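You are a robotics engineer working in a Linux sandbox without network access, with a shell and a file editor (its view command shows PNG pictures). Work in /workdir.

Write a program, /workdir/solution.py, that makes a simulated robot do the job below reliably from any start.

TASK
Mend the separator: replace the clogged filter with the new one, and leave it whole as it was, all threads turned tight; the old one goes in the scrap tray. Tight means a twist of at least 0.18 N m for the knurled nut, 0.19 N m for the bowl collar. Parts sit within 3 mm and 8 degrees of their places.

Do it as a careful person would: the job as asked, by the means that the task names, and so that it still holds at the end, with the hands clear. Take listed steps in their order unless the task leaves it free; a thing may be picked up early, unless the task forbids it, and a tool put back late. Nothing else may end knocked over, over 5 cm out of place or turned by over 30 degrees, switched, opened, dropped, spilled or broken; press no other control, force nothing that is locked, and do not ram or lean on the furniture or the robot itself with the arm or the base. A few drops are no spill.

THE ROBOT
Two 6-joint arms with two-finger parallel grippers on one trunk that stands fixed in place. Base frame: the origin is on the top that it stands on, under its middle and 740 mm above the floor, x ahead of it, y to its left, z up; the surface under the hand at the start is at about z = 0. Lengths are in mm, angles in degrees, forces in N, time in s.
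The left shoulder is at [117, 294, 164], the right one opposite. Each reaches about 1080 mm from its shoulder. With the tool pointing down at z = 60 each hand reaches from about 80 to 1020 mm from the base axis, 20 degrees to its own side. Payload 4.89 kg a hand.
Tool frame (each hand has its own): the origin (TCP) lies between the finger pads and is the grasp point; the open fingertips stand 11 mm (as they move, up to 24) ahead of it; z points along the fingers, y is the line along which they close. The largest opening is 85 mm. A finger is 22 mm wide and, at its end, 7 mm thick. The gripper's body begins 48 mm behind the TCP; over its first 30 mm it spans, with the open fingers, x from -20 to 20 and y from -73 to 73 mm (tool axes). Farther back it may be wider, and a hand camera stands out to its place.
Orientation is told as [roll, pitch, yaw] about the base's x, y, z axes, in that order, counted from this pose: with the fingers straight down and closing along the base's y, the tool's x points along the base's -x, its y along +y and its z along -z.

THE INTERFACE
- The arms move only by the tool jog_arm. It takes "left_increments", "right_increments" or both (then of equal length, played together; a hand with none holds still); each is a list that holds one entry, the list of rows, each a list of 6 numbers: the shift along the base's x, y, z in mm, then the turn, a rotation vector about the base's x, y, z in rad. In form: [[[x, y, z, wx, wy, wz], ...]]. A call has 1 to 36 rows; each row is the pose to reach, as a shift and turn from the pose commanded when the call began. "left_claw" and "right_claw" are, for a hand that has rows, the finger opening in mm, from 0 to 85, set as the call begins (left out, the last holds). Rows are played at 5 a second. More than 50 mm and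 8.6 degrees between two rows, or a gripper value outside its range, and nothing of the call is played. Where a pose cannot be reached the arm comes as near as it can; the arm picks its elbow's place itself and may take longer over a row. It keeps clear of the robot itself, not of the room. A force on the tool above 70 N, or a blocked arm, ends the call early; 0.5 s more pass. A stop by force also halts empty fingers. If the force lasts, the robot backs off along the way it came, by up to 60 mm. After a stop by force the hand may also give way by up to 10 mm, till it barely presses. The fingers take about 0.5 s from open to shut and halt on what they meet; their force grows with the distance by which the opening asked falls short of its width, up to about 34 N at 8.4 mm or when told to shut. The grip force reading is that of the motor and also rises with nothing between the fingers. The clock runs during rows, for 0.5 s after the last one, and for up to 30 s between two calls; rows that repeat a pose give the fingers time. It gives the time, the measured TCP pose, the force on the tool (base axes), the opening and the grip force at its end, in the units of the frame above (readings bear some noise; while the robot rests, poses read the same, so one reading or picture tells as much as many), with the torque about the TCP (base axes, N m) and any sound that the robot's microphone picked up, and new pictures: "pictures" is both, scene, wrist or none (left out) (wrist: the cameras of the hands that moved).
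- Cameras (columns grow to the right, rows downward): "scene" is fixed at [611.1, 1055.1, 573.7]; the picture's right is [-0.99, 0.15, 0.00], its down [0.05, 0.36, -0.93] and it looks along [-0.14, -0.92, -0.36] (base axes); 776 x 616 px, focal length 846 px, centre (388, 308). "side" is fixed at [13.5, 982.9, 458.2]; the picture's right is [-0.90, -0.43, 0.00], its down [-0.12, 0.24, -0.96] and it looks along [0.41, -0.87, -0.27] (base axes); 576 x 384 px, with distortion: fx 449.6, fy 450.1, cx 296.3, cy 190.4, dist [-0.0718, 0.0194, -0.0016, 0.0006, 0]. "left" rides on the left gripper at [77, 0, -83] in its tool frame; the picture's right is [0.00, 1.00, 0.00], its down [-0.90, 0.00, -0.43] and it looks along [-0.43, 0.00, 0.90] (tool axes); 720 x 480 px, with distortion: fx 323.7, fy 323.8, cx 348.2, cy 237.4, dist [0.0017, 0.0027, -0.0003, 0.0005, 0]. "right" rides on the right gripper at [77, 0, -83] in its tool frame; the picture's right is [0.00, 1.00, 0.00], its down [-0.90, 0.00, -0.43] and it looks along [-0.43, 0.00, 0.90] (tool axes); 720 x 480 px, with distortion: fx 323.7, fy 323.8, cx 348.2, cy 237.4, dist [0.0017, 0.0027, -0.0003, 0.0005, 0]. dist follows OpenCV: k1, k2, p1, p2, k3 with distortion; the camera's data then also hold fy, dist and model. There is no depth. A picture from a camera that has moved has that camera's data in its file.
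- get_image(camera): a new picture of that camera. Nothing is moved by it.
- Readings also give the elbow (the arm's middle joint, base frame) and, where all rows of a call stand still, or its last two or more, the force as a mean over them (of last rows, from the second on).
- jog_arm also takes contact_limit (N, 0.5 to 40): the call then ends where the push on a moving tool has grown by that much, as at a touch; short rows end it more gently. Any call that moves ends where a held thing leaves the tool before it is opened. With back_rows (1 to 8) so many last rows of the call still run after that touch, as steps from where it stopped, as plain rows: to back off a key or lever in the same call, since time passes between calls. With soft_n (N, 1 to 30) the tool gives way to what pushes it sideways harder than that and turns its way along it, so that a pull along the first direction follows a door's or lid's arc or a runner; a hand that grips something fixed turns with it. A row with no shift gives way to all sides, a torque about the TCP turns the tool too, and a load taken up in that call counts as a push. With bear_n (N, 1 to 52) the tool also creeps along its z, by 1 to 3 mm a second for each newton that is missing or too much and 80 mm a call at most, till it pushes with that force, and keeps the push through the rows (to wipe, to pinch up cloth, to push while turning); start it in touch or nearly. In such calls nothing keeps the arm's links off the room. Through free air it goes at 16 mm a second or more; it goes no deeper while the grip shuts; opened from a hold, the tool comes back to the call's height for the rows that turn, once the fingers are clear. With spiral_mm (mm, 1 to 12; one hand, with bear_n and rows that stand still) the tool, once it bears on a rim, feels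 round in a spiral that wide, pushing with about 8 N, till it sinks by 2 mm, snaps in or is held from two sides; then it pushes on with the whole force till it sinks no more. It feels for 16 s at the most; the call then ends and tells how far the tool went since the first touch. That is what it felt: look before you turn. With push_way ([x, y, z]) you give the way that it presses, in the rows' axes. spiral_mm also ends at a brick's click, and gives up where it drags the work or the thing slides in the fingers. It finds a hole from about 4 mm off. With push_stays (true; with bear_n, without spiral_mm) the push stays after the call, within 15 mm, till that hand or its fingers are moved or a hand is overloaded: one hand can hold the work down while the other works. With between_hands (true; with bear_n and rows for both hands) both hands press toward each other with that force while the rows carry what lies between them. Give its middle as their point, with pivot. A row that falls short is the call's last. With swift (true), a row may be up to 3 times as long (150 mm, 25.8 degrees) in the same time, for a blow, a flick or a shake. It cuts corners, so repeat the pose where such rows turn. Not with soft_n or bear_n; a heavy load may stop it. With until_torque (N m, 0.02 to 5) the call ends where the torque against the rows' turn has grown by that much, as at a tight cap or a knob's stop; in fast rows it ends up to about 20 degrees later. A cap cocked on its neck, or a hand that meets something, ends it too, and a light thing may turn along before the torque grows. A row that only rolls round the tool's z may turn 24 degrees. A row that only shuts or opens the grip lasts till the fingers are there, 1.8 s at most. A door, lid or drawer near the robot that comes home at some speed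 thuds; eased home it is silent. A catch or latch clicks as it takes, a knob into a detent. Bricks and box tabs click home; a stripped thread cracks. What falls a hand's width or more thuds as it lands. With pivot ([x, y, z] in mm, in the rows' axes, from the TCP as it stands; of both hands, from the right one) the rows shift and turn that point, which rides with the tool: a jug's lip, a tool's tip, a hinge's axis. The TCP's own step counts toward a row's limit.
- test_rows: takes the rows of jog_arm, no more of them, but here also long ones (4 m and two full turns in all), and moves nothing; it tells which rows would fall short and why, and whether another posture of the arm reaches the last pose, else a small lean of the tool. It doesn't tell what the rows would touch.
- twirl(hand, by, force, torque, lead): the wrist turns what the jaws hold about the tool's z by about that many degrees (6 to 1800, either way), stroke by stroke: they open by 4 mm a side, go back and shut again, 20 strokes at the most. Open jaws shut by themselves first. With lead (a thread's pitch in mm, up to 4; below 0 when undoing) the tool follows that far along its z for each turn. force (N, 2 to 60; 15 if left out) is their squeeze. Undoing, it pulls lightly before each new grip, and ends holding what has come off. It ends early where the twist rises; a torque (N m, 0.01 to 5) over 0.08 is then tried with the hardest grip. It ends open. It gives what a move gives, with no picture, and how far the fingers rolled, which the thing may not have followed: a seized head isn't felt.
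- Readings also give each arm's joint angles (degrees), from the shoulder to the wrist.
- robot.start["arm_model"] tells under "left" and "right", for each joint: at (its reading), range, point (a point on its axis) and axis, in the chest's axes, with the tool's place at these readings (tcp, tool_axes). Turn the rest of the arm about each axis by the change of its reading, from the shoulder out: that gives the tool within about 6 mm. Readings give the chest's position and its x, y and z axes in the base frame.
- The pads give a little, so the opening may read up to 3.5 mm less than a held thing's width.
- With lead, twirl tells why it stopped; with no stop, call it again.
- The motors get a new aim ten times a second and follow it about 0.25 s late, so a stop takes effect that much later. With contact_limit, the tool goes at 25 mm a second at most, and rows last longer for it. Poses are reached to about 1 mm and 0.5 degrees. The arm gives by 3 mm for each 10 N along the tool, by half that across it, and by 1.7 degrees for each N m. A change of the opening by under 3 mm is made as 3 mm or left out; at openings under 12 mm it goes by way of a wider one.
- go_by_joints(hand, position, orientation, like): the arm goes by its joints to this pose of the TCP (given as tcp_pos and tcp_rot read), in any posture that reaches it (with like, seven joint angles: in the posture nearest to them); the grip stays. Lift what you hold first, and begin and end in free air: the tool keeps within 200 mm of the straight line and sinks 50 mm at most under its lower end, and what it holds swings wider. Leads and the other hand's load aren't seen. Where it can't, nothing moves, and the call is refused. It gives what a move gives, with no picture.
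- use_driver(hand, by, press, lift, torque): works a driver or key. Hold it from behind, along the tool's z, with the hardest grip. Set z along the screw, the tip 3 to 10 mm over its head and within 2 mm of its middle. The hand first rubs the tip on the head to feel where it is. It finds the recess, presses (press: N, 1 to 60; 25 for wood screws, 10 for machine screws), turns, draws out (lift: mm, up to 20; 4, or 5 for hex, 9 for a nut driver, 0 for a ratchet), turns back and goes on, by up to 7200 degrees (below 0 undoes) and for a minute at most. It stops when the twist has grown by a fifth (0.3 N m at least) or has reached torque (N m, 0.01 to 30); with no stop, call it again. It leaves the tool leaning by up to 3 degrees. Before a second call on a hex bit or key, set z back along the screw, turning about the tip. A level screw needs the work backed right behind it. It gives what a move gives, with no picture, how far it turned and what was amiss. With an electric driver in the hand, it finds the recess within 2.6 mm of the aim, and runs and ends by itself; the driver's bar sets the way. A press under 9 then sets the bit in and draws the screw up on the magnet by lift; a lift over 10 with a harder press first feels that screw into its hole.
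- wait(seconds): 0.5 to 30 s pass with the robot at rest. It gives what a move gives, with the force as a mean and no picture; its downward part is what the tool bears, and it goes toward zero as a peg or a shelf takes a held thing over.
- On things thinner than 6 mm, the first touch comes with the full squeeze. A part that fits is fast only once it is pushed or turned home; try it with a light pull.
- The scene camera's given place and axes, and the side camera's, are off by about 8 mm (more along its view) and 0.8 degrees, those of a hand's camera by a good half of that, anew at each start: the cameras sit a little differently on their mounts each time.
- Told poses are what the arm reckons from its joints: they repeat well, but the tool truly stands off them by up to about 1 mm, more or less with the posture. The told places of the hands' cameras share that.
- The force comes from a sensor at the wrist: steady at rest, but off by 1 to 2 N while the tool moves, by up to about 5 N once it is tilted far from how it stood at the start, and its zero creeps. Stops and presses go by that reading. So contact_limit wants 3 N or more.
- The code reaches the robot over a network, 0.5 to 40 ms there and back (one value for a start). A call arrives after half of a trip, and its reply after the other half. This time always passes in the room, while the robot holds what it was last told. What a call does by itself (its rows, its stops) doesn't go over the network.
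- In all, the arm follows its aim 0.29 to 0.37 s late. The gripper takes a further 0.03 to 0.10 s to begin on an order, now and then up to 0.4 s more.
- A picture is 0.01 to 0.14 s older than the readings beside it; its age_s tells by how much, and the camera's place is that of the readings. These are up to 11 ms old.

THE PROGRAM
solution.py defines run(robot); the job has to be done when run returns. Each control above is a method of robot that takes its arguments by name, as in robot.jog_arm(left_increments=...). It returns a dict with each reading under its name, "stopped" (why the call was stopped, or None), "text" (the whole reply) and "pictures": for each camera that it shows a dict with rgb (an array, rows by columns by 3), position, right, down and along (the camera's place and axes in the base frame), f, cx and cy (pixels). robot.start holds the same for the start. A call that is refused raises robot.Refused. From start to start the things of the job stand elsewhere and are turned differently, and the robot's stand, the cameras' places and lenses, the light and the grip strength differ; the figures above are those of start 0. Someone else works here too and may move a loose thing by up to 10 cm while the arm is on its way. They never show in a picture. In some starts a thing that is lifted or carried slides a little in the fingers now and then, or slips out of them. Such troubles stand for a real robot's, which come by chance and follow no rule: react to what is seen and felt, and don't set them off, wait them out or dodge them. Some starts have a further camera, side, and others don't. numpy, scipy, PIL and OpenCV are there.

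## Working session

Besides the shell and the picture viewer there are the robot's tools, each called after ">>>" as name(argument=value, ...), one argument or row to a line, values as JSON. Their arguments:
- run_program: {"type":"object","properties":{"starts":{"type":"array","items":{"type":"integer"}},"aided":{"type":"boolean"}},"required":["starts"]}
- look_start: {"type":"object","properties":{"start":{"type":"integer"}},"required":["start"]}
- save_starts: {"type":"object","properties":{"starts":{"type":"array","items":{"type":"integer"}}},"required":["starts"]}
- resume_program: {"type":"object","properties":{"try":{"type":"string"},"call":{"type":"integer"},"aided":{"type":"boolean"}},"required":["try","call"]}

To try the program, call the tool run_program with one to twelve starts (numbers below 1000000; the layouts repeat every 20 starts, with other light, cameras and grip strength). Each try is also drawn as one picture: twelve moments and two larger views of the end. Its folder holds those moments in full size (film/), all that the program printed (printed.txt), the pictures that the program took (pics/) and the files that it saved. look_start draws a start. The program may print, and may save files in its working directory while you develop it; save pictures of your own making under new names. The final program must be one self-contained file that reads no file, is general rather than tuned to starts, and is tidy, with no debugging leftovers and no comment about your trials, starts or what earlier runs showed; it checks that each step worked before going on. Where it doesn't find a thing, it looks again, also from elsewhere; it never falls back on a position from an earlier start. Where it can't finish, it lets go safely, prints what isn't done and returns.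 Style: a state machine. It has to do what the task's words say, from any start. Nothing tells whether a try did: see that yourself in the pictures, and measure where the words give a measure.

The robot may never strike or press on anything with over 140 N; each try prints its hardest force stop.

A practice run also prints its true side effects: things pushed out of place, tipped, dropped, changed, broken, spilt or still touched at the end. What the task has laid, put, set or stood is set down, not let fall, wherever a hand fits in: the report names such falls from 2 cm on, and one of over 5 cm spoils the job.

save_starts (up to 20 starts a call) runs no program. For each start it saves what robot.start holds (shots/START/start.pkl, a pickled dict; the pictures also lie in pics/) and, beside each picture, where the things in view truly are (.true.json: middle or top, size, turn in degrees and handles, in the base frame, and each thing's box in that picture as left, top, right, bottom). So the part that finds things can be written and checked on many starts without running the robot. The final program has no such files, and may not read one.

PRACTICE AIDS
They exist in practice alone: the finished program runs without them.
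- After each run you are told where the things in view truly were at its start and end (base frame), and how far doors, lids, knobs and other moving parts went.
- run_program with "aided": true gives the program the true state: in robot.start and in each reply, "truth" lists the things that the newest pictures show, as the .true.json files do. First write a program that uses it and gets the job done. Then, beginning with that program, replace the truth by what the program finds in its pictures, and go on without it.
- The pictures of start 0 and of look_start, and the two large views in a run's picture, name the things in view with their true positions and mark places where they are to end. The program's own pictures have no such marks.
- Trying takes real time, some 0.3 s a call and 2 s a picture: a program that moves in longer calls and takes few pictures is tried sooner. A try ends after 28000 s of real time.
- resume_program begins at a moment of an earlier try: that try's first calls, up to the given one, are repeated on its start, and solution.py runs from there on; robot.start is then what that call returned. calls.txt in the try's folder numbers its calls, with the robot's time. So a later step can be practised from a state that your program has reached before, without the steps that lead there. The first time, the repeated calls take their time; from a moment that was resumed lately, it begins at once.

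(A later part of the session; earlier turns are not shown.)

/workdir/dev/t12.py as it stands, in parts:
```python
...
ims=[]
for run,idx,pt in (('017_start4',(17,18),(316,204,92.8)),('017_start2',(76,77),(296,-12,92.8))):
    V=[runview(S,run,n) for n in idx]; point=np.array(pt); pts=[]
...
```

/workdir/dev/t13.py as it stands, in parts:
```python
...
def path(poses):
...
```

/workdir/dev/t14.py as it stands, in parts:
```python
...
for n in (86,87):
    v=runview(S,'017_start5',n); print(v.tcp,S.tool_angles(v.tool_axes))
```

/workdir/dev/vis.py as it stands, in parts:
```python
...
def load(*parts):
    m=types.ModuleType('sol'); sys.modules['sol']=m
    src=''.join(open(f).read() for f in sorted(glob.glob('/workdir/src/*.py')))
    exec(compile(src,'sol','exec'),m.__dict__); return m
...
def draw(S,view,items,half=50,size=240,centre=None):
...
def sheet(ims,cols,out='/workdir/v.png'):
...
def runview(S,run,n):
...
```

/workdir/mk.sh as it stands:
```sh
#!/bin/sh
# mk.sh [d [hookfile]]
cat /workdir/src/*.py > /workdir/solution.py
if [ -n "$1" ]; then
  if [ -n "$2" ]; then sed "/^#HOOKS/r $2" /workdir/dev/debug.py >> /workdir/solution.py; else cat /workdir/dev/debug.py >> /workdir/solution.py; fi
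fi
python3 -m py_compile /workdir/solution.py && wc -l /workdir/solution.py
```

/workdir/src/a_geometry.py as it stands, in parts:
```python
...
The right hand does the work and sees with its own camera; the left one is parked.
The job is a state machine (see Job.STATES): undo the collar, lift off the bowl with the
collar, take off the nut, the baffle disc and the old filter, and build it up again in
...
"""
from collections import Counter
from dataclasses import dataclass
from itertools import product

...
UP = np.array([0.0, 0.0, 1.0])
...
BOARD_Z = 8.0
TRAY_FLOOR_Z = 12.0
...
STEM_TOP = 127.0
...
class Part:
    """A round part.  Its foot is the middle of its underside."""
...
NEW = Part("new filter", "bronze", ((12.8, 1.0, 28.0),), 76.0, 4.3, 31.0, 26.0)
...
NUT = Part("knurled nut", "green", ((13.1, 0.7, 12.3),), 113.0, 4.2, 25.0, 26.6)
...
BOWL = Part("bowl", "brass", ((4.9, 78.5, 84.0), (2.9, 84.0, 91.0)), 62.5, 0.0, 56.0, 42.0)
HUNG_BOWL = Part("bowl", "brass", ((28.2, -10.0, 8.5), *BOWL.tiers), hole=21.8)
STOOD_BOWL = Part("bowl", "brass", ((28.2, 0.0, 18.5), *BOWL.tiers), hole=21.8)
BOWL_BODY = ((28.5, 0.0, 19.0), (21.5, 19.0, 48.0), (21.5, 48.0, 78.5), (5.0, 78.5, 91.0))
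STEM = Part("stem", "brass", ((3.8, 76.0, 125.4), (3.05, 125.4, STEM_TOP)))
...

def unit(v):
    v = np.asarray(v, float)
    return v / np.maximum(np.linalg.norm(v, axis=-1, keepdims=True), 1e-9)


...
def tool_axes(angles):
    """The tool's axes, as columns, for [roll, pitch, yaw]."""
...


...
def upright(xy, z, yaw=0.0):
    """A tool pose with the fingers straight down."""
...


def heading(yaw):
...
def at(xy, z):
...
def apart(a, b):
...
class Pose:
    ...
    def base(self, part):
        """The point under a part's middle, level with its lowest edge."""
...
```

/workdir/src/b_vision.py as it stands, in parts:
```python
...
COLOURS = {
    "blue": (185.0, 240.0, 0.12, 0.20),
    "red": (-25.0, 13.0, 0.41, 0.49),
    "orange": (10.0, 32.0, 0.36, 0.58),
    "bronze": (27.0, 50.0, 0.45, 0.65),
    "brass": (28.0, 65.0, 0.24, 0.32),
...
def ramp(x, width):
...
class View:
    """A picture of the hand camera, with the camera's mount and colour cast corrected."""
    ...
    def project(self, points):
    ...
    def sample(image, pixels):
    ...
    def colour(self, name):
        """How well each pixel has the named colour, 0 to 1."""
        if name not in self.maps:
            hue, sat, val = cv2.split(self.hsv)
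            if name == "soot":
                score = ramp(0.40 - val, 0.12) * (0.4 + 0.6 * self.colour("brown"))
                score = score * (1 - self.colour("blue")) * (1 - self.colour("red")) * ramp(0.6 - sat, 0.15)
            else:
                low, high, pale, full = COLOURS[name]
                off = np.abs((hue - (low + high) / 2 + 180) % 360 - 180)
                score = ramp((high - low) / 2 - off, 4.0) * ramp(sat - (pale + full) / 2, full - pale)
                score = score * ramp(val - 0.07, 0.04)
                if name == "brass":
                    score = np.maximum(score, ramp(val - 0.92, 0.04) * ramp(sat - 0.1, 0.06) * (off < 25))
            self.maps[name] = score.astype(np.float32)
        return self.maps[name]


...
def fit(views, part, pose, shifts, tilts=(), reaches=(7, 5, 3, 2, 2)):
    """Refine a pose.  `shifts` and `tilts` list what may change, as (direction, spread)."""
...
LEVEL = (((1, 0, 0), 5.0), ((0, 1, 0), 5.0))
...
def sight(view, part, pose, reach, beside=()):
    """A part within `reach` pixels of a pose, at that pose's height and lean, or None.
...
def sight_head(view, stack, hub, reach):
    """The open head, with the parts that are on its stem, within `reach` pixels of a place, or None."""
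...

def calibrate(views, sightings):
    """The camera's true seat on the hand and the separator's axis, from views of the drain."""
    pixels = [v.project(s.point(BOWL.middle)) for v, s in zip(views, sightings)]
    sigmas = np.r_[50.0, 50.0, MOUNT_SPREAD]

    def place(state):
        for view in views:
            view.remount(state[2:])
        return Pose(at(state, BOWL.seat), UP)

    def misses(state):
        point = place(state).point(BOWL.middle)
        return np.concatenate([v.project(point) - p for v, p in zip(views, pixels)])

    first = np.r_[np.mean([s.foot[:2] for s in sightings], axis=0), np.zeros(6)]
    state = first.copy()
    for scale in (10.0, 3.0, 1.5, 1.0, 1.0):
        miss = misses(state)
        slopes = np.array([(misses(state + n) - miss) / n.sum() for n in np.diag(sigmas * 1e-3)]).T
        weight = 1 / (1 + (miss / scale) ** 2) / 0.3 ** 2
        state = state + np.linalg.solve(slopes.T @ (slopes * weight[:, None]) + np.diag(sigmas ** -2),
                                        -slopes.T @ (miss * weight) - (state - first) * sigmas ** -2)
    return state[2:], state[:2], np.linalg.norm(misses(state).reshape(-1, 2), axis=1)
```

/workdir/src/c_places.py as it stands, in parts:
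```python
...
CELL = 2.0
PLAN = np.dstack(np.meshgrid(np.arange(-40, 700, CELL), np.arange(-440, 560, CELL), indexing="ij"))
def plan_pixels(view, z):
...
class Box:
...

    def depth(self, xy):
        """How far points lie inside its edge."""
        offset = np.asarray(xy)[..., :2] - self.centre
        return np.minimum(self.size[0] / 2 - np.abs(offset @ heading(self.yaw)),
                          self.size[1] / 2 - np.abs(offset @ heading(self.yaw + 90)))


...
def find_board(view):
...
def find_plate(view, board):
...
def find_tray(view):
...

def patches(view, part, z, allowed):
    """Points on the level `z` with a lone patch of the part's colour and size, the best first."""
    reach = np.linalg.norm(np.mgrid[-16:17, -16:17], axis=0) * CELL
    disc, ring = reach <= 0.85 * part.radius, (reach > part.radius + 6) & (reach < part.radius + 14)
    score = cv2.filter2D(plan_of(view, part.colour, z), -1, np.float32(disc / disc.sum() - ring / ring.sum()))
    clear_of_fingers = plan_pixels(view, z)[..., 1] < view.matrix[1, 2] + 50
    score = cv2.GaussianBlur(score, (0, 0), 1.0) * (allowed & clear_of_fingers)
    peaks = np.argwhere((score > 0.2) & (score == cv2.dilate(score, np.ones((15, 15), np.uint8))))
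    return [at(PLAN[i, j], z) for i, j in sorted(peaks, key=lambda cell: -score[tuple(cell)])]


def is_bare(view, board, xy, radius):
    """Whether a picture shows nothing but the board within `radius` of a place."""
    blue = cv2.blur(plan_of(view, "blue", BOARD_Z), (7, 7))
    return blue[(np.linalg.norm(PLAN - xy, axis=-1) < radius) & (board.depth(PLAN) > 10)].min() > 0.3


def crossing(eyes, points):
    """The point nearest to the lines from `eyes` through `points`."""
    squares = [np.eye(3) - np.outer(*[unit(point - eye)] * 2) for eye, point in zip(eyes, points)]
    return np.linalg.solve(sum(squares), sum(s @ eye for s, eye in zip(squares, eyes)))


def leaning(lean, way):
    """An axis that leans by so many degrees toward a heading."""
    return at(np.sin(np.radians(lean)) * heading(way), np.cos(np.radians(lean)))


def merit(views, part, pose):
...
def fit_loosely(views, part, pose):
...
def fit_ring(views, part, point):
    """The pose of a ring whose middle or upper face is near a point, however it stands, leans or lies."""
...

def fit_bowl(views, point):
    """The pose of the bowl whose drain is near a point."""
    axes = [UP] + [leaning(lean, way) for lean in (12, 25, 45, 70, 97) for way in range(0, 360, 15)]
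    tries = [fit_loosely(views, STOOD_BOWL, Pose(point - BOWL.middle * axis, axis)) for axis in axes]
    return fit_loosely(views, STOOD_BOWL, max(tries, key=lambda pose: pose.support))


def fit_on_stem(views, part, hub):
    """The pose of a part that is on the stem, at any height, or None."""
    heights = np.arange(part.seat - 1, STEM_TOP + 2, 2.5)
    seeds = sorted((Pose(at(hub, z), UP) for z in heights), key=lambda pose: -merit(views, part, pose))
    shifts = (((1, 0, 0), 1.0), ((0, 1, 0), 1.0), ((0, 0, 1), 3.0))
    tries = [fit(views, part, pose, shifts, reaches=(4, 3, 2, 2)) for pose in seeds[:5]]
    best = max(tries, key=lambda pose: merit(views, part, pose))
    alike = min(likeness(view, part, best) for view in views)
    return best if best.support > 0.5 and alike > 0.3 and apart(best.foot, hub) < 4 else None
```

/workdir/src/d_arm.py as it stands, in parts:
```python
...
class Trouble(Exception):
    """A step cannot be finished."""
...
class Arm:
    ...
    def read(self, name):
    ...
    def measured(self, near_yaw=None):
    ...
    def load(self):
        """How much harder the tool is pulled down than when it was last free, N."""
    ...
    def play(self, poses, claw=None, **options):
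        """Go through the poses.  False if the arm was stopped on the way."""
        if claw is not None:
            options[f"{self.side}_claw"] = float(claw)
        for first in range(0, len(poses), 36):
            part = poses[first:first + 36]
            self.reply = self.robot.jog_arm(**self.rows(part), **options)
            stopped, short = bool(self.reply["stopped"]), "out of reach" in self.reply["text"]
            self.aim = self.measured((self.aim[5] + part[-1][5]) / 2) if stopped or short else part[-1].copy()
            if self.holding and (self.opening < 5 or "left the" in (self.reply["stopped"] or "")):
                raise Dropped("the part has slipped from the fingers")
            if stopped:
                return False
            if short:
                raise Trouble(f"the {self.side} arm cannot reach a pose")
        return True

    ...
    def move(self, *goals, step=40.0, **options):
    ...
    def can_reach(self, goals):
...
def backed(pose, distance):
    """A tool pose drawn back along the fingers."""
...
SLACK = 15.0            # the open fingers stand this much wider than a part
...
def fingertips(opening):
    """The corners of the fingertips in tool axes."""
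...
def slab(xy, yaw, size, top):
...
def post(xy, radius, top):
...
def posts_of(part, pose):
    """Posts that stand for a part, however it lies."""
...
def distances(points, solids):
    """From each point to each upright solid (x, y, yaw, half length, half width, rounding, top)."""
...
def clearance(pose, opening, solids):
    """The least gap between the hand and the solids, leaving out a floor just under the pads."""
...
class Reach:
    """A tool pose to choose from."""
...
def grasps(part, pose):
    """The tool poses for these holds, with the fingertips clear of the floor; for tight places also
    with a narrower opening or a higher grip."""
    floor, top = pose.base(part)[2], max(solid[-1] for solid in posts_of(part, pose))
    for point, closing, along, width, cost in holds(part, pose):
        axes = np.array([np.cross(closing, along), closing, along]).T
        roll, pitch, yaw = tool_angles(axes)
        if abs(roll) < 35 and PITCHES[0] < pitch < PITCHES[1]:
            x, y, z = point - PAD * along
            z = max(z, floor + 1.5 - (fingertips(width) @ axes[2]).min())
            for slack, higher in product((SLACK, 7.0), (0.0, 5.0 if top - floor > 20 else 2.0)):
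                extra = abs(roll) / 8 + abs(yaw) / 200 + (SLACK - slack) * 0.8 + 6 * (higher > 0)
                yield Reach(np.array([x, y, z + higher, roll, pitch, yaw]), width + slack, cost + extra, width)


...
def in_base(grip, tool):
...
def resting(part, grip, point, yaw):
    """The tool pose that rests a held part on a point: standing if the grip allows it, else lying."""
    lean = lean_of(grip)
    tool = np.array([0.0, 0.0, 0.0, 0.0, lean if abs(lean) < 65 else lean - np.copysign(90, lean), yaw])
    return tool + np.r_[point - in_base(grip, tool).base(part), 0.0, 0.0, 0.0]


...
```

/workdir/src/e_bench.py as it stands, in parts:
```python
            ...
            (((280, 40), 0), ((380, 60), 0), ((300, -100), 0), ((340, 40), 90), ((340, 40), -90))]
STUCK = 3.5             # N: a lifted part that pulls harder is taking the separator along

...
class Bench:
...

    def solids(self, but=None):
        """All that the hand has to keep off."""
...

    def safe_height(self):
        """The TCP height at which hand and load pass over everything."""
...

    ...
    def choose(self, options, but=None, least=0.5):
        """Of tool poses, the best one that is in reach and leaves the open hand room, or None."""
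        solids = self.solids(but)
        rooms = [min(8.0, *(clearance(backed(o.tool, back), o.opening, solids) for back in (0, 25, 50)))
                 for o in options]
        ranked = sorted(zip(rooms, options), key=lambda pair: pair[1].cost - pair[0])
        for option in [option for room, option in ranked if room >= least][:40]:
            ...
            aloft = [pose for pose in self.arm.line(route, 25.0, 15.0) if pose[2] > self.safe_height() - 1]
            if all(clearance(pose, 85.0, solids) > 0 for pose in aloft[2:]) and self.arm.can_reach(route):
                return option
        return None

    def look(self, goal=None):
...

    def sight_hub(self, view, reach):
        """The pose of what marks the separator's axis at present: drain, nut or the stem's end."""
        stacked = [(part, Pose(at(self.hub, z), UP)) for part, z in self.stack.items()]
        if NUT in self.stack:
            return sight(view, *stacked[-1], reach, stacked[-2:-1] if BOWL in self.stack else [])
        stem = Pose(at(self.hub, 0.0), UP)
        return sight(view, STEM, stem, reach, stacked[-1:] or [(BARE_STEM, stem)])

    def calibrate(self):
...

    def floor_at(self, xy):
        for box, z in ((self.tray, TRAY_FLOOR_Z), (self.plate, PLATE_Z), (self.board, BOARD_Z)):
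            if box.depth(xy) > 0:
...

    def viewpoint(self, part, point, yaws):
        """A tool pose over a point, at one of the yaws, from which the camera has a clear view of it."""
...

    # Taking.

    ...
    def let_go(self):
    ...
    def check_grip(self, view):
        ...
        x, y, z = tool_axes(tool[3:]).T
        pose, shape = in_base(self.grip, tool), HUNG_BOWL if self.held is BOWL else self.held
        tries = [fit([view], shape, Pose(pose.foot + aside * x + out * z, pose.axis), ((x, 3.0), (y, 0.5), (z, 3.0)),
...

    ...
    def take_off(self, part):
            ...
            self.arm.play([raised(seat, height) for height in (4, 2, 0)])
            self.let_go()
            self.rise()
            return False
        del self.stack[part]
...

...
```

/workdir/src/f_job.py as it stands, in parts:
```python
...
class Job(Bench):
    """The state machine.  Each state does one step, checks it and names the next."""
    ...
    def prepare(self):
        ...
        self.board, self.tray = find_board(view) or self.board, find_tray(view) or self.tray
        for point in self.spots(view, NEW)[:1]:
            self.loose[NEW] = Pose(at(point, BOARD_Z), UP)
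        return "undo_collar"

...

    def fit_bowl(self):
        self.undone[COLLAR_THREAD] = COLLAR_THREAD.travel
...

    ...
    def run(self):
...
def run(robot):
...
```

View /workdir/v.png

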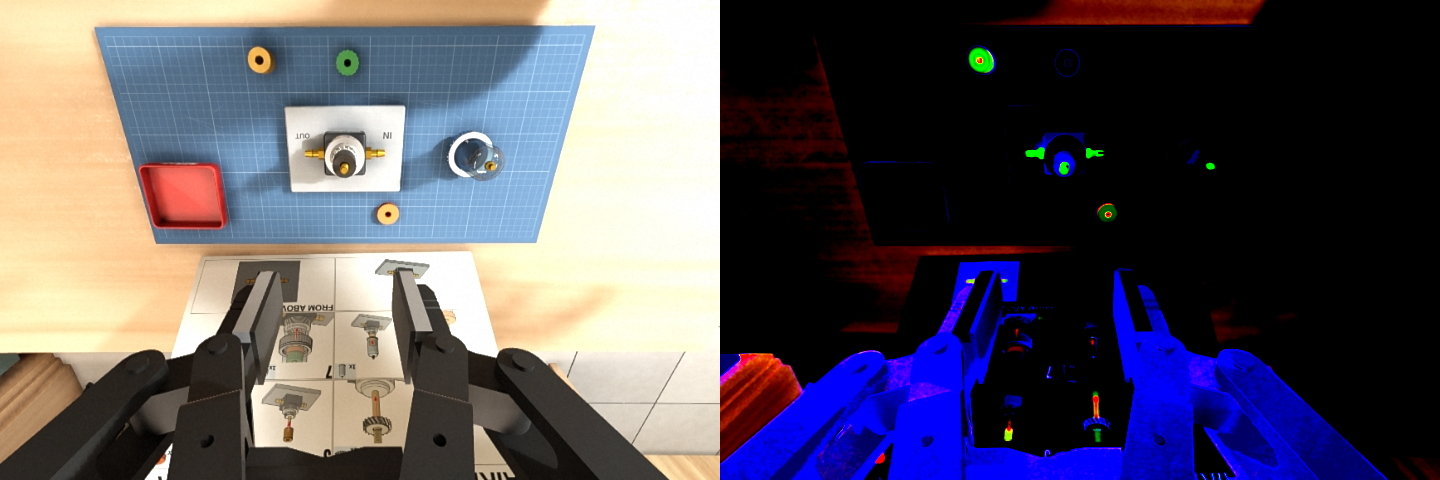

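```bash
cd /workdir && python3 - <<'E'
def sub(path, old, new):
    s=open(path).read(); assert s.count(old)==1,(path,old[:60],s.count(old)); open(path,'w').write(s.replace(old,new))
def between(path, a, b, new):
    s=open(path).read(); i=s.index(a); j=s.index(b,i) if b else len(s); open(path,'w').write(s[:i]+new+s[j:])
A,B,C,D,E_,F=['src/'+n for n in ('a_geometry.py','b_vision.py','c_places.py','d_arm.py','e_bench.py','f_job.py')]
sub(A,'see Job.STATES','see Job.STEPS')
sub(A,'from collections import Counter\n','from collections import Counter\nfrom contextlib import suppress\n')
between(A,'HUNG_BOWL =','BOWL_BODY','')
sub(A,'\n\ndef unit(v):','''

def with_collar(height):
    """The bowl with its collar, which slides on it, at a height over its foot."""
    return Part(BOWL.name, BOWL.colour, ((28.2, height, height + 18.5), *BOWL.tiers), hole=21.8)


def unit(v):''')
between(B,'                low, high, pale, full = COLOURS[name]','                score = score * ramp(val - 0.07','''                low, high, pale, full = COLOURS[name]
                glare = ramp(val - 0.95, 0.06) * (low > 0)      # where red is clipped, warm colours go pale yellow
                high = high + 18 * glare
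                off = np.abs((hue - (low + high) / 2 + 180) % 360 - 180)
                score = ramp((high - low) / 2 - off, 4.0) * ramp(sat + 0.06 * glare - (pale + full) / 2, full - pale)
''')
between(C,'def patches(','def is_bare','''def patch_plan(view, part, z):
    """How much each point on the level `z` looks like a lone patch of the part's colour and size."""
    reach = np.linalg.norm(np.mgrid[-16:17, -16:17], axis=0) * CELL
    disc, ring = reach <= 0.85 * part.radius, (reach > part.radius + 6) & (reach < part.radius + 14)
    pixels = plan_pixels(view, z)
    kernel = np.float32(disc / disc.sum() - ring / ring.sum())
    score = cv2.GaussianBlur(cv2.filter2D(view.sample(view.colour(part.colour), pixels), -1, kernel), (0, 0), 1.0)
    clear_of_fingers = pixels[..., 1] < view.matrix[1, 2] + 50
    return score * clear_of_fingers


def patches(views, part, allowed):
    """Points in space where two pictures agree on such a patch, and their scores."""
    levels = np.arange(4.0, 120.0, 7.0)
    agreed = np.array([np.sqrt(np.sort([patch_plan(view, part, z) for view in views], axis=0)[-2:].clip(0).prod(0))
                       for z in levels])
    score = agreed.max(0) * allowed
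    peaks = (score > 0.15) & (score == cv2.dilate(score, np.ones((13, 13), np.uint8)))
    return np.c_[PLAN[peaks], levels[agreed.argmax(0)[peaks]]], score[peaks]


''')
between(C,'def crossing(','def leaning','')
between(C,'def fit_bowl(','def fit_on_stem','''def fit_bowl(views, point):
    """The pose of the bowl whose drain is near a point."""
    ways = range(0, 360, 15)
    seeds = [(UP, 0)] + [(leaning(lean, way), 0) for lean in (12, 25, 45, 70) for way in ways]
    seeds += [(leaning(97, way), collar) for collar in (-10, 0, 10, 20) for way in ways]
    tries = [(fit_loosely(views, with_collar(collar), Pose(point - BOWL.middle * axis, axis)), collar)
             for axis, collar in seeds]
    best, collar = max(tries, key=lambda pair: pair[0].support)
    return fit_loosely(views, with_collar(collar), best)


def fit_standing(views, part, foot):
    """The pose of a part that stands level near a point.  Each picture is fitted by itself."""
    first, second = (fit([view], with_collar(0) if part is BOWL else part, Pose(foot, UP), LEVEL) for view in views)
    agree = apart(first.foot, second.foot) < 3
    return Pose((first.foot + second.foot) / 2, UP, agree * min(first.support, second.support))


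''')
# arm
sub(D,'''            stopped, short = bool(self.reply["stopped"]), "out of reach" in self.reply["text"]
            self.aim = self.measured((self.aim[5] + part[-1][5]) / 2) if stopped or short else part[-1].copy()
''','''            reached = self.measured((self.aim[5] + part[-1][5]) / 2)
            stopped = bool(self.reply["stopped"])
            short = "out of reach" in self.reply["text"] and np.abs(reached - part[-1]).max() > 4
            self.aim = reached if stopped or short else part[-1].copy()
''')
sub(D,'''    return tool + np.r_[point - in_base(grip, tool).base(part), 0.0, 0.0, 0.0]''','''    base = in_base(grip, tool).base(part)
    base[2] = min(base[2], (fingertips(part.width) @ tool_axes(tool[3:])[2]).min() - 0.6)
    return tool + np.r_[point - base, 0.0, 0.0, 0.0]''')
# bench
between(E_,'    def solids(self','    def safe_height','''    def floors(self):
        """What things can lie on."""
        return [post(self.hub, 2000, 0.0), slab(self.tray.centre, self.tray.yaw, self.tray.size, TRAY_FLOOR_Z),
                *(slab(box.centre, box.yaw, box.size, box.top) for box in (self.board, self.plate))]

    def floor_at(self, xy):
        floors = np.array(self.floors())
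        return floors[distances(at(xy, 0.0)[None], floors)[0] == 0, 6].max()

    def obstacles(self, but=None):
        """The separator, the tray's walls, the leaflet that leans behind the board, and the parts."""
        hub, tray, board = self.hub, self.tray, self.board
        found = [slab(hub, self.plate.yaw, (57, 57), 51), slab(hub, self.plate.yaw, (13, 110), 40),
                 post(hub, 25.5, 68), post(hub, 17, 76), post(hub, 4, STEM_TOP)]
        for quarter in range(4):
            yaw, (length, width) = tray.yaw + 90 * quarter, np.roll(tray.size, quarter)
            found.append(slab(tray.centre + (length / 2 - 2.5) * heading(yaw), yaw, (5, width), tray.top))
        front = max([LEAFLET_FOOT] + [board.ahead(pose.base(part)) + 15 for part, pose in self.loose.items()])
        for z in range(15, 290, 15):
            found.append(slab(board.centre + (front + 20 + (z - 15) / 2.8) * heading(board.yaw), board.yaw, (40, 520), z))
        stacked = {part: Pose(at(hub, z), UP) for part, z in self.stack.items()}
        for part, pose in {**stacked, **self.loose}.items():
            found += posts_of(part, pose) if part is not but else []
        return found

    def solids(self, but=None):
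        """All that the hand has to keep off."""
        return np.array(self.floors() + self.obstacles(but))

''')
sub(C,'''    def depth(self, xy):
        """How far points lie inside its edge."""
        offset = np.asarray(xy)[..., :2] - self.centre
        return np.minimum(self.size[0] / 2 - np.abs(offset @ heading(self.yaw)),
                          self.size[1] / 2 - np.abs(offset @ heading(self.yaw + 90)))
''','''    def ahead(self, xy, quarter=0):
        """How far points lie from its middle along its first side, or a quarter turn on."""
        return (np.asarray(xy)[..., :2] - self.centre) @ heading(self.yaw + 90 * quarter)

    def depth(self, xy):
        """How far points lie inside its edge."""
        return np.minimum(*(self.size[quarter] / 2 - np.abs(self.ahead(xy, quarter)) for quarter in (0, 1)))
''')
sub(E_,'STUCK = 3.5 ','LEAFLET_FOOT = 166.0    # from the middle of the board\nSTUCK = 3.5 ')
sub(E_,'''        rooms = [min(8.0, *(clearance(backed(o.tool, back), o.opening, solids) for back in (0, 25, 50)))
                 for o in options]
''','''        rooms = [min(8.0, clearance(o.tool, o.width or o.opening, solids),
                     *(clearance(backed(o.tool, back), o.opening, solids) for back in (0, 25, 50))) for o in options]
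''')
sub(E_,'''            if all(clearance(pose, 85.0, solids) > 0 for pose in aloft[2:]) and self.arm.can_reach(route):
                return option
''','''            if all(clearance(pose, 85.0, solids) > 0 for pose in aloft[2:]):
                if self.arm.can_reach(route + [backed(option.tool, 80)]):
                    return option
''')
between(E_,'    def sight_hub(','    def calibrate','''    def sight_hub(self, view, reach):
        """A pose on the separator's axis: that of the bowl if it is on, else that of the head."""
        if BOWL not in self.stack:
            return sight_head(view, self.stack, self.hub, reach)
        bowl, nut = (Pose(at(self.hub, self.stack[part]), UP) for part in (BOWL, NUT))
        return sight(view, BOWL, bowl, reach, [(NUT, nut)])

''')
between(E_,'    def floor_at(self, xy):\n        for box','    # Taking.','''    def viewpoint(self, part, point, taken):
        """A tool pose from which the camera has a clear view of a point, well away from the views taken."""
        solids, options = self.solids(part), []
        for yaw, back in product((0.0, 90.0, -90.0, 45.0, -45.0, 135.0, 180.0), (0.0, 45.0)):
            tool = upright(point[:2] - back * heading(self.board.yaw), max(self.safe_height(), point[2] + 105), yaw)
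            eye = tool[:3] + tool_axes(tool[3:]) @ (77, 0, -83)
            if all(np.linalg.norm(eye - view.eye) > 100 for view in taken):
                room = distances(point + np.linspace(0.15, 0.8, 12)[:, None] * (eye - point), solids).min()
                options.append(Reach(tool, self.arm.opening, abs(yaw) / 100 + back / 15 - min(room, 16.0)))
        best = self.choose(options, part)
        return best and best.tool

    def spots(self, views, part, area):
        """Points in an area where pictures may show a loose part, the likeliest first."""
        points, scores = patches(views, part, area & (self.board.ahead(PLAN) < LEAFLET_FOOT + 15))
        known = ramp(4 - distances(points, np.array(self.obstacles(part))).min(1), 6)
        return points[np.argsort(0.7 * known - 0.2 * (self.board.depth(points) > 0) - scores)]

    def examine(self, part, near):
        """The pose of a part that is near a point, from two sides, or None."""
        views = []
        for _ in range(2):
            tool = self.viewpoint(part, near, views)
            if tool is None:
                return None
            views.append(self.look(tool))
        for point in self.spots(views, part, np.linalg.norm(PLAN - near[:2], axis=-1) < 45)[:2]:
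            free = fit_bowl(views, point) if part is BOWL else fit_ring(views, part, point)
            middle = free.point(part.middle)
            standing = fit_standing(views, part, at(middle, self.floor_at(middle)))
            pose = standing if standing.support > free.support - 0.1 else free
            if pose.support > 0.5 and merit(views, part, pose) > 0.7:
                return pose
        return None

    def search(self, part):
        """Yield poses, or None, from ever wider looks for a part."""
        if part in self.loose:
            yield self.examine(part, self.loose.pop(part).point(part.middle))
        for back, z, spread in ((0, 340, 110), (110, 400, 220)):
            views = [self.look(upright(self.hub + (-back, aside), z)) for aside in (spread, -spread, 0)]
            self.tray = find_tray(views[-1]) or self.tray
            for point in self.spots(views, part, self.board.depth(PLAN) > -200)[:3]:
                yield self.examine(part, point)

    def locate(self, part):
        """Find a loose part: where it was last seen, or else anywhere on the table."""
        pose = next(filter(None, self.search(part)), None)
        if pose is None:
            raise Trouble(f"the {part.name} is not to be found")
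        self.loose[part], self.lost = pose, None
        return pose

''')
sub(E_,'HUNG_BOWL if self.held is BOWL','with_collar(-10) if self.held is BOWL')
sub(F,'''        for point in self.spots(view, NEW)[:1]:
            self.loose[NEW] = Pose(at(point, BOARD_Z), UP)
''','''        self.locate(NEW)
''')
sub(F,'''        self.let_go()
        self.arm.move(backed(self.arm.aim, 70), step=20.0)
''','''        """Let go and draw back, as far as the arm can."""
        self.let_go()
        with suppress(Trouble):
            self.arm.move(backed(self.arm.aim, 70), step=20.0)
''')
E
./mk.sh d; cat dev/t7.py | head -50
```

```text
1645 /workdir/solution.py
# offline check of the new pieces
from vis import *
import time
S=load(); np.set_printoptions(precision=1,suppress=True,linewidth=170)
class R:
    start=pickle.load(open('/workdir/shots/0/start.pkl','rb'))
    class Refused(Exception): pass
    def test_rows(s,**k): return {'text':'every row is in reach'}
J=S.Job(R()); v=runview(S,'016_start12',1)
J.board=S.find_board(v); J.plate=S.find_plate(v,J.board); J.tray=S.find_tray(v); print(J.board,J.plate,J.tray)
J.stack={S.NEW:76,S.BAFFLE:104}; h=J.hub
for part,pose in [(S.NUT,S.Pose(S.at(h+[49,0],22),S.UP)),(S.NUT,S.Pose(S.at(h+[-42,5],22),S.UP)),(S.NUT,S.Pose(S.at(h+[21,42],22),S.UP)),(S.NUT,S.Pose(S.at(h+[0,67],22),S.UP)),(S.NUT,S.Pose(S.at(h+[-70,0],8),S.UP)),
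   (S.NUT,S.Pose(S.at(h+[100,0],8),S.UP)),(S.OLD,S.Pose(S.at(h+[-100,0],21),S.leaning(90,30))),(S.OLD,S.Pose(S.at(h+[-42,-14],35),S.leaning(90,90))),(S.OLD,S.Pose(S.at(h+[147,-14],16),S.leaning(90,90))),
   (S.BOWL,S.Pose(S.at(h+[0,130],36),S.leaning(97,90))),(S.BOWL,S.Pose(S.at(h+[0,160],8),S.UP)),(S.BOWL,S.Pose(S.at(h+[0,105],8),S.UP)),(S.OLD,S.Pose(S.at(J.tray.centre+[30,25],12),S.UP))]:
    t=time.time(); gs=list(S.grasps(part,pose)); J.held=None; g=J.choose(gs,part)
    out=''
    if g:
        seen=S.in_tool(pose,g.tool); J.arm.shut_fingers=lambda w:True; J.arm.measured=lambda:g.tool; J.close_on(part,pose,g.width)
        r=S.resting(part,J.grip,np.array([0,0,8.]),0); out=f'{g.tool-np.r_[h,0,0,0,0]} cost {g.cost:.0f} room {S.clearance(g.tool,g.opening,J.solids(part)):.1f} lean {S.lean_of(J.grip):.0f} rest {r} {J.room_at(S.at(h+[0,170],8),7.0)}'
    print(part.name,pose.foot[:2]-h,round(pose.tilt),len(gs),out,round(time.time()-t,1))
# on-stem fits from single logged views, and the bowl's free fit
for r,n,part in [('016_start1',32,S.NEW),('016_start1',40,S.BAFFLE),('016_start1',46,S.NUT),('016_start1',47,S.NUT),('016_start8',24,S.OLD),('016_start8',24,S.BAFFLE),('016_start1',53,S.BOWL),('016_start1',32,S.BAFFLE),('016_start1',40,S.NUT),('016_start1',31,S.OLD),('016_start1',47,S.BOWL)]:
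    v=runview(S,r,n); hub={'016_start8':(389.7,95.4)}.get(r,(339.2,95.2) if n<47 else (343,95.8)); t=time.time(); p=S.fit_on_stem([v],part,np.array(hub)); print(r,n,part.name,p,round(time.time()-t,1))
vs=[runview(S,'016_start1',n) for n in (48,49)]; t=time.time(); print(S.fit_bowl(vs,np.array([336.7,257.8,93.])),time.time()-t)
```

```bash
cd /workdir && python3 - <<'E'
exec(open('/dev/stdin').read()) if False else None
def sub(path, old, new):
    s=open(path).read(); assert s.count(old)==1,(path,old[:60],s.count(old)); open(path,'w').write(s.replace(old,new))
C,E_='src/c_places.py','src/e_bench.py'
sub(C,'''def patches(views, part, allowed):
    """Points in space where two pictures agree on such a patch, and their scores."""
    levels = np.arange(4.0, 120.0, 7.0)
''','''def patches(views, part, allowed, levels):
    """Points in space where two pictures agree on such a patch, and their scores."""
''')
sub(E_,'def spots(self, views, part, area):','def spots(self, views, part, area, levels):')
sub(E_,'LEAFLET_FOOT + 15))','LEAFLET_FOOT + 15), levels)')
sub(E_,'''        for point in self.spots(views, part, np.linalg.norm(PLAN - near[:2], axis=-1) < 45)[:2]:
''','''        area = np.linalg.norm(PLAN - near[:2], axis=-1) < 45
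        for point in self.spots(views, part, area, near[2] + np.arange(-24, 25, 4))[:2]:
''')
sub(E_,'''            yield self.examine(part, self.loose.pop(part).point(part.middle))
''','''            yield self.examine(part, self.loose[part].point(part.middle))
            del self.loose[part]
''')
sub(E_,'self.board.depth(PLAN) > -200)[:3]','self.board.depth(PLAN) > -200, np.arange(6, 120, 8))[:3]')
E
cat > dev/ed.py <<'E'
def sub(path, old, new):
    s=open(path).read(); assert s.count(old)==1,(path,old[:60],s.count(old)); open(path,'w').write(s.replace(old,new))
def between(path, a, b, new):
    s=open(path).read(); assert s.count(a)==1,(a,s.count(a)); i=s.index(a); j=s.index(b,i) if b else len(s); open(path,'w').write(s[:i]+new+s[j:])
A,B,C,D,E_,F=['/workdir/src/'+n for n in ('a_geometry.py','b_vision.py','c_places.py','d_arm.py','e_bench.py','f_job.py')]
E
cd dev && cat > t16.py <<'E'
# replay search + examine on the pictures after each drop of a batch
from vis import *
import re,time
from multiprocessing import Pool
S=load(); np.set_printoptions(precision=1,suppress=True,linewidth=170)
P={p.name:p for p in (S.OLD,S.NEW,S.BAFFLE,S.NUT,S.BOWL)}
class R:
    start=pickle.load(open('/workdir/shots/0/start.pkl','rb'))
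    class Refused(Exception): pass
    def test_rows(s,**k): return {'text':'every row is in reach'}
def cases():
    for f in sorted(glob.glob(f'/workdir/runs/{sys.argv[1]}_*/log.txt')):
        L=open(f).read().split('\n'); run=f.split('/')[-2]
        hub=[float(x) for x in re.search(r'calibrate.*?\[(.*?)\]',' '.join(L))[1].split()]
        for i,l in enumerate(L):
            m=re.search(r'DROP (.*?) \[',l)
            if not m: continue
            name={'bowl':'separator bowl'}.get(m[1],m[1]); t=None; n0=int(l.split()[0].split('/')[1]); n1=n0
            for k in L[i+1:]:
                if not k or 'DROP' in k or 'close_in' in k: break
                n1=int(k.split()[0].split('/')[1])
                q=re.search(r'T '+name+r' \(\[(.*?)\], (\S+)\)',k)
                if q and t is None: t=(np.array(eval(q[1])),float(q[2]))
                if 'SKIP' in k: n1+=3; break
            if t and t[0][2]>0: yield run,m[1],hub,t,n0,n1
def one(c):
    run,name,hub,(tc,tt),n0,n1=c; part=P[name]; J=S.Job(R()); v=runview(S,run,1)
    J.board=S.find_board(v); J.plate=S.find_plate(v,J.board); J.tray=S.find_tray(v); J.plate.centre=np.array(hub); J.stack={}
    V=[]
    for n in range(n0+1,n1+1):
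        try: V.append(runview(S,run,n))
        except IndexError: break
    high=[v for v in V if v.tcp[2]>350][:3]; out=f'{run[9:]} {name[:7]} {tc-[*hub,0]} t{tt:.0f}'
    if len(high)>1:
        sp=J.spots(high,part,J.board.depth(S.PLAN)>-200,np.arange(6,120,8)); d=np.linalg.norm(sp[:,:2]-tc[:2],axis=1)
        ok=np.nonzero(d<(55 if part is S.BOWL and tt>20 else 12))[0]; out+=f' rank {ok[:1]}'
    near=sorted([v for v in V if 140<v.tcp[2]<300 and S.apart(v.tcp,tc)<75],key=lambda v:S.apart(v.tcp,tc))
    pair=near[:1]+[v for v in near if np.linalg.norm(v.eye-near[0].eye)>100][:1]
    if len(pair)==2:
        it=iter(pair); J.viewpoint=lambda *a:1; J.look=lambda t:next(it); t=time.time()
        pt=tc+([0,0,39] if part is S.BOWL and tt<50 else 0)
        if part is S.BOWL and tt>=50 and len(high)>1 and len(ok): pt=sp[ok[0]]
        p=J.examine(part,pt)
        out+=(f' err {p.point(part.height/2)-tc} tilt {p.tilt:.0f} s{p.support:.2f}' if p else ' NONE')+f' {time.time()-t:.0f}s'
        if p:
            J.loose[part]=p; g=J.choose(list(S.grasps(part,p)),part); out+=f' G {g.tool[3:]} c{g.cost:.0f}' if g else ' NO GRASP'
    return out
if __name__=='__main__':
    for r in Pool(2).imap(one,list(cases())): print(r)
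E
OMP_NUM_THREADS=1 python3 t16.py 017
```

```text
0 bowl [-130.    -2.6   31. ] t97 err [1.4 0.5 5.1] tilt 90 s0.76 4s G [ 0.  50.1 89.7] c10
0 knurled [-104.    22.4   14. ] t180 err [0.4 0.5 0.2] tilt 0 s0.93 1s G [ 0. -0.  0.] c0
0 baffle  [ 96.  -47.6  13. ] t180 err [ 0.8  0.6 -0.5] tilt 0 s0.87 1s G [ 0. -0.  0.] c0
0 clogged [39.  99.4 21. ] t90 err [ 1.4  0.  -1.1] tilt 89 s0.94 1s G [-0.  51.  88.9] c16
0 new fil [ 41.  -67.6  36. ] t180 err [1.2 0.1 0. ] tilt 0 s1.00 1s G [ 0. -0.  0.] c0
1 bowl [-87.  -76.2  44. ] t138 rank [] NONE 1s
1 knurled [38.  14.8 36. ] t127 err [-0.  -0.2  0.8] tilt 53 s0.91 1s G [ 0.  22.8  2.9] c8
10 knurled [  80.8 -107.9   14. ] t0 err [ 0.2 -0.1  0.2] tilt 0 s0.87 1s G [ 0. -0. 15.] c0
10 baffle  [18.8 56.1 27. ] t180 err [-0.   0.5 -0.5] tilt 0 s0.88 1s G [ 0. -0. 45.] c0
10 clogged [-26.2  72.1  36. ] t0 err [-0.3  0.3  0. ] tilt 0 s0.93 1s G [  0.  -0. -15.] c0
13 bowl [102.8  22.8  54. ] t0 rank [0] err [ 0.3  0.6 -0.5] tilt 0 s0.80 5s G [ 0. -0.  0.] c0
13 knurled [-46.2   5.8  36. ] t90 err [ 0.1 -0.2  0.9] tilt 89 s0.74 1s G [ 34.3 -27.6 -73.3] c25
13 baffle  [-76.2  31.8  13. ] t0 err [ 0.7  0.1 -0.5] tilt 0 s0.84 1s G [ 0. -0.  0.] c0
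13 clogged [161.8 147.8  13. ] t90 rank [] err [ 0.1 -0.5  2.6] tilt 89 s0.82 1s G [ -1.3 -20.   -2.1] c34
13 new fil [  8.8 -99.2  21. ] t90 err [ 0.3 -0.2  1.4] tilt 87 s0.81 1s G [ 18.5 -35.2 -22.3] c23
15 bowl [-68.  -79.2  61. ] t36 rank [1] NONE 9s
15 knurled [  85.  -108.2   14. ] t180 err [0.6 0.6 0.2] tilt 0 s0.91 1s G [ 0. -0.  0.] c0
15 baffle  [89.  60.8 13. ] t180 rank [0] err [ 0.6  0.1 -0.5] tilt 0 s0.84 1s G [ 0. -0.  0.] c0
15 new fil [  57.  -154.2   21. ] t90 err [0.8 0.8 1.6] tilt 82 s0.83 1s G [ 32.  -20.9 197.7] c19
17 bowl [  6.3 149.6  31. ] t97 rank [] err [ 0.2 -0.9  3.9] tilt 91 s0.55 5s G [ 0.  50.8 92.4] c10
17 knurled [40.3 36.6 28. ] t0 err [0.3 0.1 0.1] tilt 0 s0.95 1s G [  0.  -0. 210.] c1
17 baffle  [-264.7  288.6   16. ] t90 rank []
17 clogged [31.3 72.6 36. ] t0 err [-0.7 -0.2  0. ] tilt 0 s0.97 1s G [ 0. -0. 15.] c0
17 new fil [  66.3 -156.4   21. ] t90 err [-0.7 -0.   0.7] tilt 89 s0.83 1s G [  0.7   0.  -85.7] c33
2 clogged [-136.   -70.1   22. ] t0 err [-0.3 -0.4  0. ] tilt 0 s0.88 1s G [ 0. -0.  0.] c0
2 new fil [ -2.  -99.1  21. ] t90 err [-0.4  0.5  0.9] tilt 89 s0.81 1s G [ -0.   50.6 -93.8] c10
2 bowl [ -43.  -108.1   54. ] t0 rank [1] err [ 0.1 -0.1 -0.5] tilt 0 s0.78 4s G [ 0. -0.  0.] c0
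3 knurled [ 152.1 -111.    10. ] t161 rank [0] err [ 0.1 -0.3  1.6] tilt 19 s0.82 1s G [  0.  -10.8  -0.8] c8
3 baffle  [-55.9 165.   13. ] t0 err [ 0.9  0.7 -0.5] tilt 0 s0.83 1s G [ 0. -0.  0.] c0
4 bowl [-23.  110.2  54. ] t0 rank [0] err [-1.1 -0.8 -0.5] tilt 0 s0.77 5s G [ 0. -0.  0.] c0
4 knurled [ 70.  -11.8  14. ] t0 err [-0.9 -0.8  0.2] tilt 0 s0.95 1s G [  0.  -0. 180.] c1
4 baffle  [-74.  -15.8  13. ] t0 err [-0.8 -0.  -0.5] tilt 0 s0.85 1s G [ 0. -0.  0.] c0
4 clogged [22.  43.2 36. ] t0 err [-0.1 -0.2  0. ] tilt 0 s0.89 1s NO GRASP
4 new fil [153.   89.2  17. ] t110 rank [] err [-1.3 -0.6  0.6] tilt 71 s0.98 1s G [  0.   55.7 176.8] c5
5 bowl [ -22.6 -133.3   32. ] t98 rank [26]
5 knurled [ -21.6 -143.3   26. ] t60 err [-0.  -0.5  0.4] tilt 60 s0.72 1s G [-24.5  57.2 106. ] c4
5 baffle  [-74.6  23.7  24. ] t90 err [-1.7  0.3  0.9] tilt 89 s0.81 1s G [  0.   48.6 181.8] c11
7 bowl [ 78.4 -11.5  38. ] t119 rank [8] NONE 5s
7 baffle  [-61.6 -43.5  22. ] t47 err [-0.3 -0.2  0.8] tilt 45 s0.83 1s G [  0.  -45.5   0.2] c0
7 new fil [-73.6  32.5  22. ] t0 err [ 1.  -0.5  0. ] tilt 0 s0.99 1s G [ 0. -0.  0.] c0
8 bowl [-22.8 118.1  54. ] t0 rank [0] err [-0.6 -0.5 -0.5] tilt 0 s0.79 5s G [ 0. -0.  0.] c0
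8 knurled [150.2 171.1  10. ] t22 rank [0] err [-0.3 -0.6  0.5] tilt 22 s0.89 1s G [ 0.  -8.1 -0.9] c8
8 new fil [151.2 -61.9  14. ] t90 rank [0] err [ 0.4 -0.9 -0.8] tilt 89 s0.93 1s G [  0.5 -20.    0.2] c32
```

```bash
cd /workdir/dev && cat > t17.py <<'E'
from vis import *
S=load(); np.set_printoptions(precision=2,suppress=True,linewidth=170)
ims=[]
for run,n0,c,part in (('017_start13',54,(502,243,13),S.OLD),('017_start4',82,(493,184,17),S.NEW),('017_start17',80,(125,334,16),S.BAFFLE),('017_start17',8,(396,235,20),S.BOWL),('017_start5',9,(367,-128,20),S.BOWL)):
    hi=[v for v in (runview(S,run,n) for n in range(n0+1,n0+20)) if v.tcp[2]>350][:3]
    for v in hi[:2]:
        u=v.project(np.array(c,float)); ims.append(draw(S,v,[(S.STEM,S.Pose(np.array([999,999,0.]),S.UP))],half=40,size=150,centre=u))
        w=S.View(dict(v.picture,rgb=np.dstack([(v.colour(part.colour)*255).astype(np.uint8)]*3))); ims.append(draw(S,w,[(S.STEM,S.Pose(np.array([999,999,0.]),S.UP))],half=40,size=150,centre=u))
    m=np.linalg.norm(S.PLAN-c[:2],axis=-1)<15
    print(run,[S.patch_plan(v,part,c[2])[m].max().round(2) for v in hi],[v.project(np.array(c,float)).round() for v in hi])
sheet(ims,8)
E
python3 t17.py
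```

```text
017_start13 [np.float32(0.57), np.float32(0.6), np.float32(0.61)] [array([451., 254.]), array([450., 255.]), array([244., 243.])]
017_start4 [np.float32(0.85), np.float32(0.84), np.float32(0.88)] [array([407., 255.]), array([407., 255.]), array([240., 216.])]
017_start17 [np.float32(0.0), np.float32(0.0), np.float32(0.0)] [array([ 643., -137.]), array([496., 321.]), array([  45., -189.])]
017_start17 [np.float32(0.44), np.float32(0.04), np.float32(0.0)] [array([487., 153.]), array([337., 274.]), array([345., -43.])]
017_start5 [np.float32(0.6), np.float32(0.0), np.float32(0.16)] [array([215., 129.]), array([371., -23.]), array([336., 263.])]
```

View /workdir/v.png

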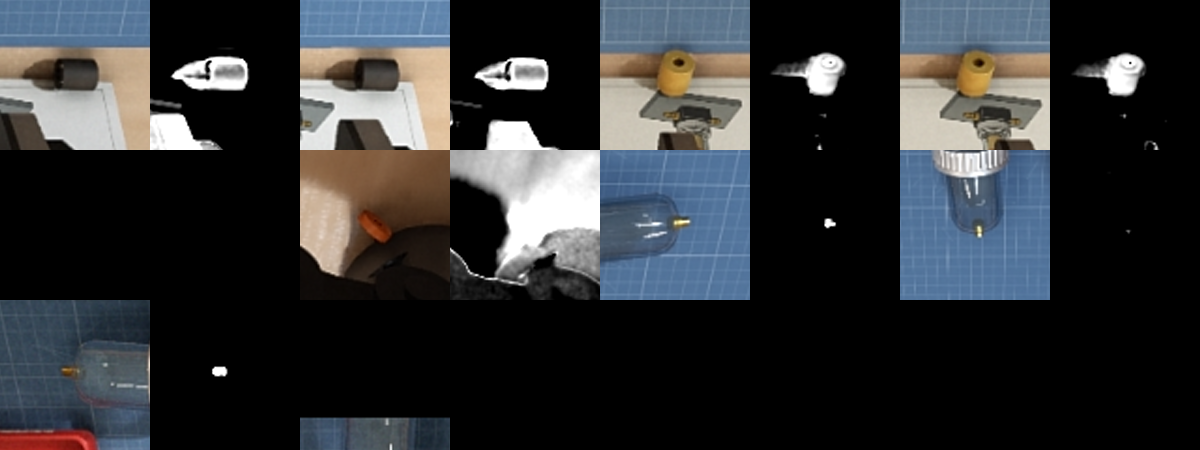

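```bash
cd /workdir && python3 - <<'E'
import sys; sys.path.insert(0,'dev')
from ed import *
sub(D,'''            for slack, higher in product((SLACK, 7.0), (0.0, 5.0 if top - floor > 20 else 2.0)):
                extra = abs(roll) / 8 + abs(yaw) / 200 + (SLACK - slack) * 0.8 + 6 * (higher > 0)
''','''            for slack, higher in product((SLACK, 7.0), (0.0, 5.0, 11.0) if top - floor > 27 else (0.0, 2.5)):
                extra = abs(roll) / 8 + abs(yaw) / 200 + (SLACK - slack) * 0.8 + 3.5 * np.sqrt(higher)
''')
E
./mk.sh d; cd dev; OMP_NUM_THREADS=1 python3 t16.py 017 | grep -E "clogged|new fil"
```

```text
1646 /workdir/solution.py
0 clogged [39.  99.4 21. ] t90 err [ 1.4  0.  -1.1] tilt 89 s0.94 1s G [-0.  51.  88.9] c16
0 new fil [ 41.  -67.6  36. ] t180 err [1.2 0.1 0. ] tilt 0 s1.00 1s G [ 0. -0.  0.] c0
10 clogged [-26.2  72.1  36. ] t0 err [-0.3  0.3  0. ] tilt 0 s0.93 1s G [  0.  -0. -15.] c0
13 clogged [161.8 147.8  13. ] t90 rank [] err [ 0.1 -0.5  2.6] tilt 89 s0.82 1s G [ -1.3 -20.   -2.1] c34
13 new fil [  8.8 -99.2  21. ] t90 err [ 0.3 -0.2  1.4] tilt 87 s0.81 1s G [  0.   52.6 167.9] c22
15 new fil [  57.  -154.2   21. ] t90 err [0.8 0.8 1.6] tilt 82 s0.83 1s G [ 32.  -20.9 197.7] c19
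17 clogged [31.3 72.6 36. ] t0 err [-0.7 -0.2  0. ] tilt 0 s0.97 1s G [ 0. -0. 15.] c0
17 new fil [  66.3 -156.4   21. ] t90 err [-0.7 -0.   0.7] tilt 89 s0.83 1s G [  0.7   0.  -85.7] c33
2 clogged [-136.   -70.1   22. ] t0 err [-0.3 -0.4  0. ] tilt 0 s0.88 1s G [ 0. -0.  0.] c0
2 new fil [ -2.  -99.1  21. ] t90 err [-0.4  0.5  0.9] tilt 89 s0.81 1s G [ -0.   50.6 -93.8] c10
4 clogged [22.  43.2 36. ] t0 err [-0.1 -0.2  0. ] tilt 0 s0.89 1s G [ 0. -0. 75.] c12
4 new fil [153.   89.2  17. ] t110 rank [] err [-1.3 -0.6  0.6] tilt 71 s0.98 1s G [  0.   55.7 176.8] c5
7 new fil [-73.6  32.5  22. ] t0 err [ 1.  -0.5  0. ] tilt 0 s0.99 1s G [ 0. -0.  0.] c0
8 new fil [151.2 -61.9  14. ] t90 rank [0] err [ 0.4 -0.9 -0.8] tilt 89 s0.93 1s G [  0.5 -20.    0.2] c32
```

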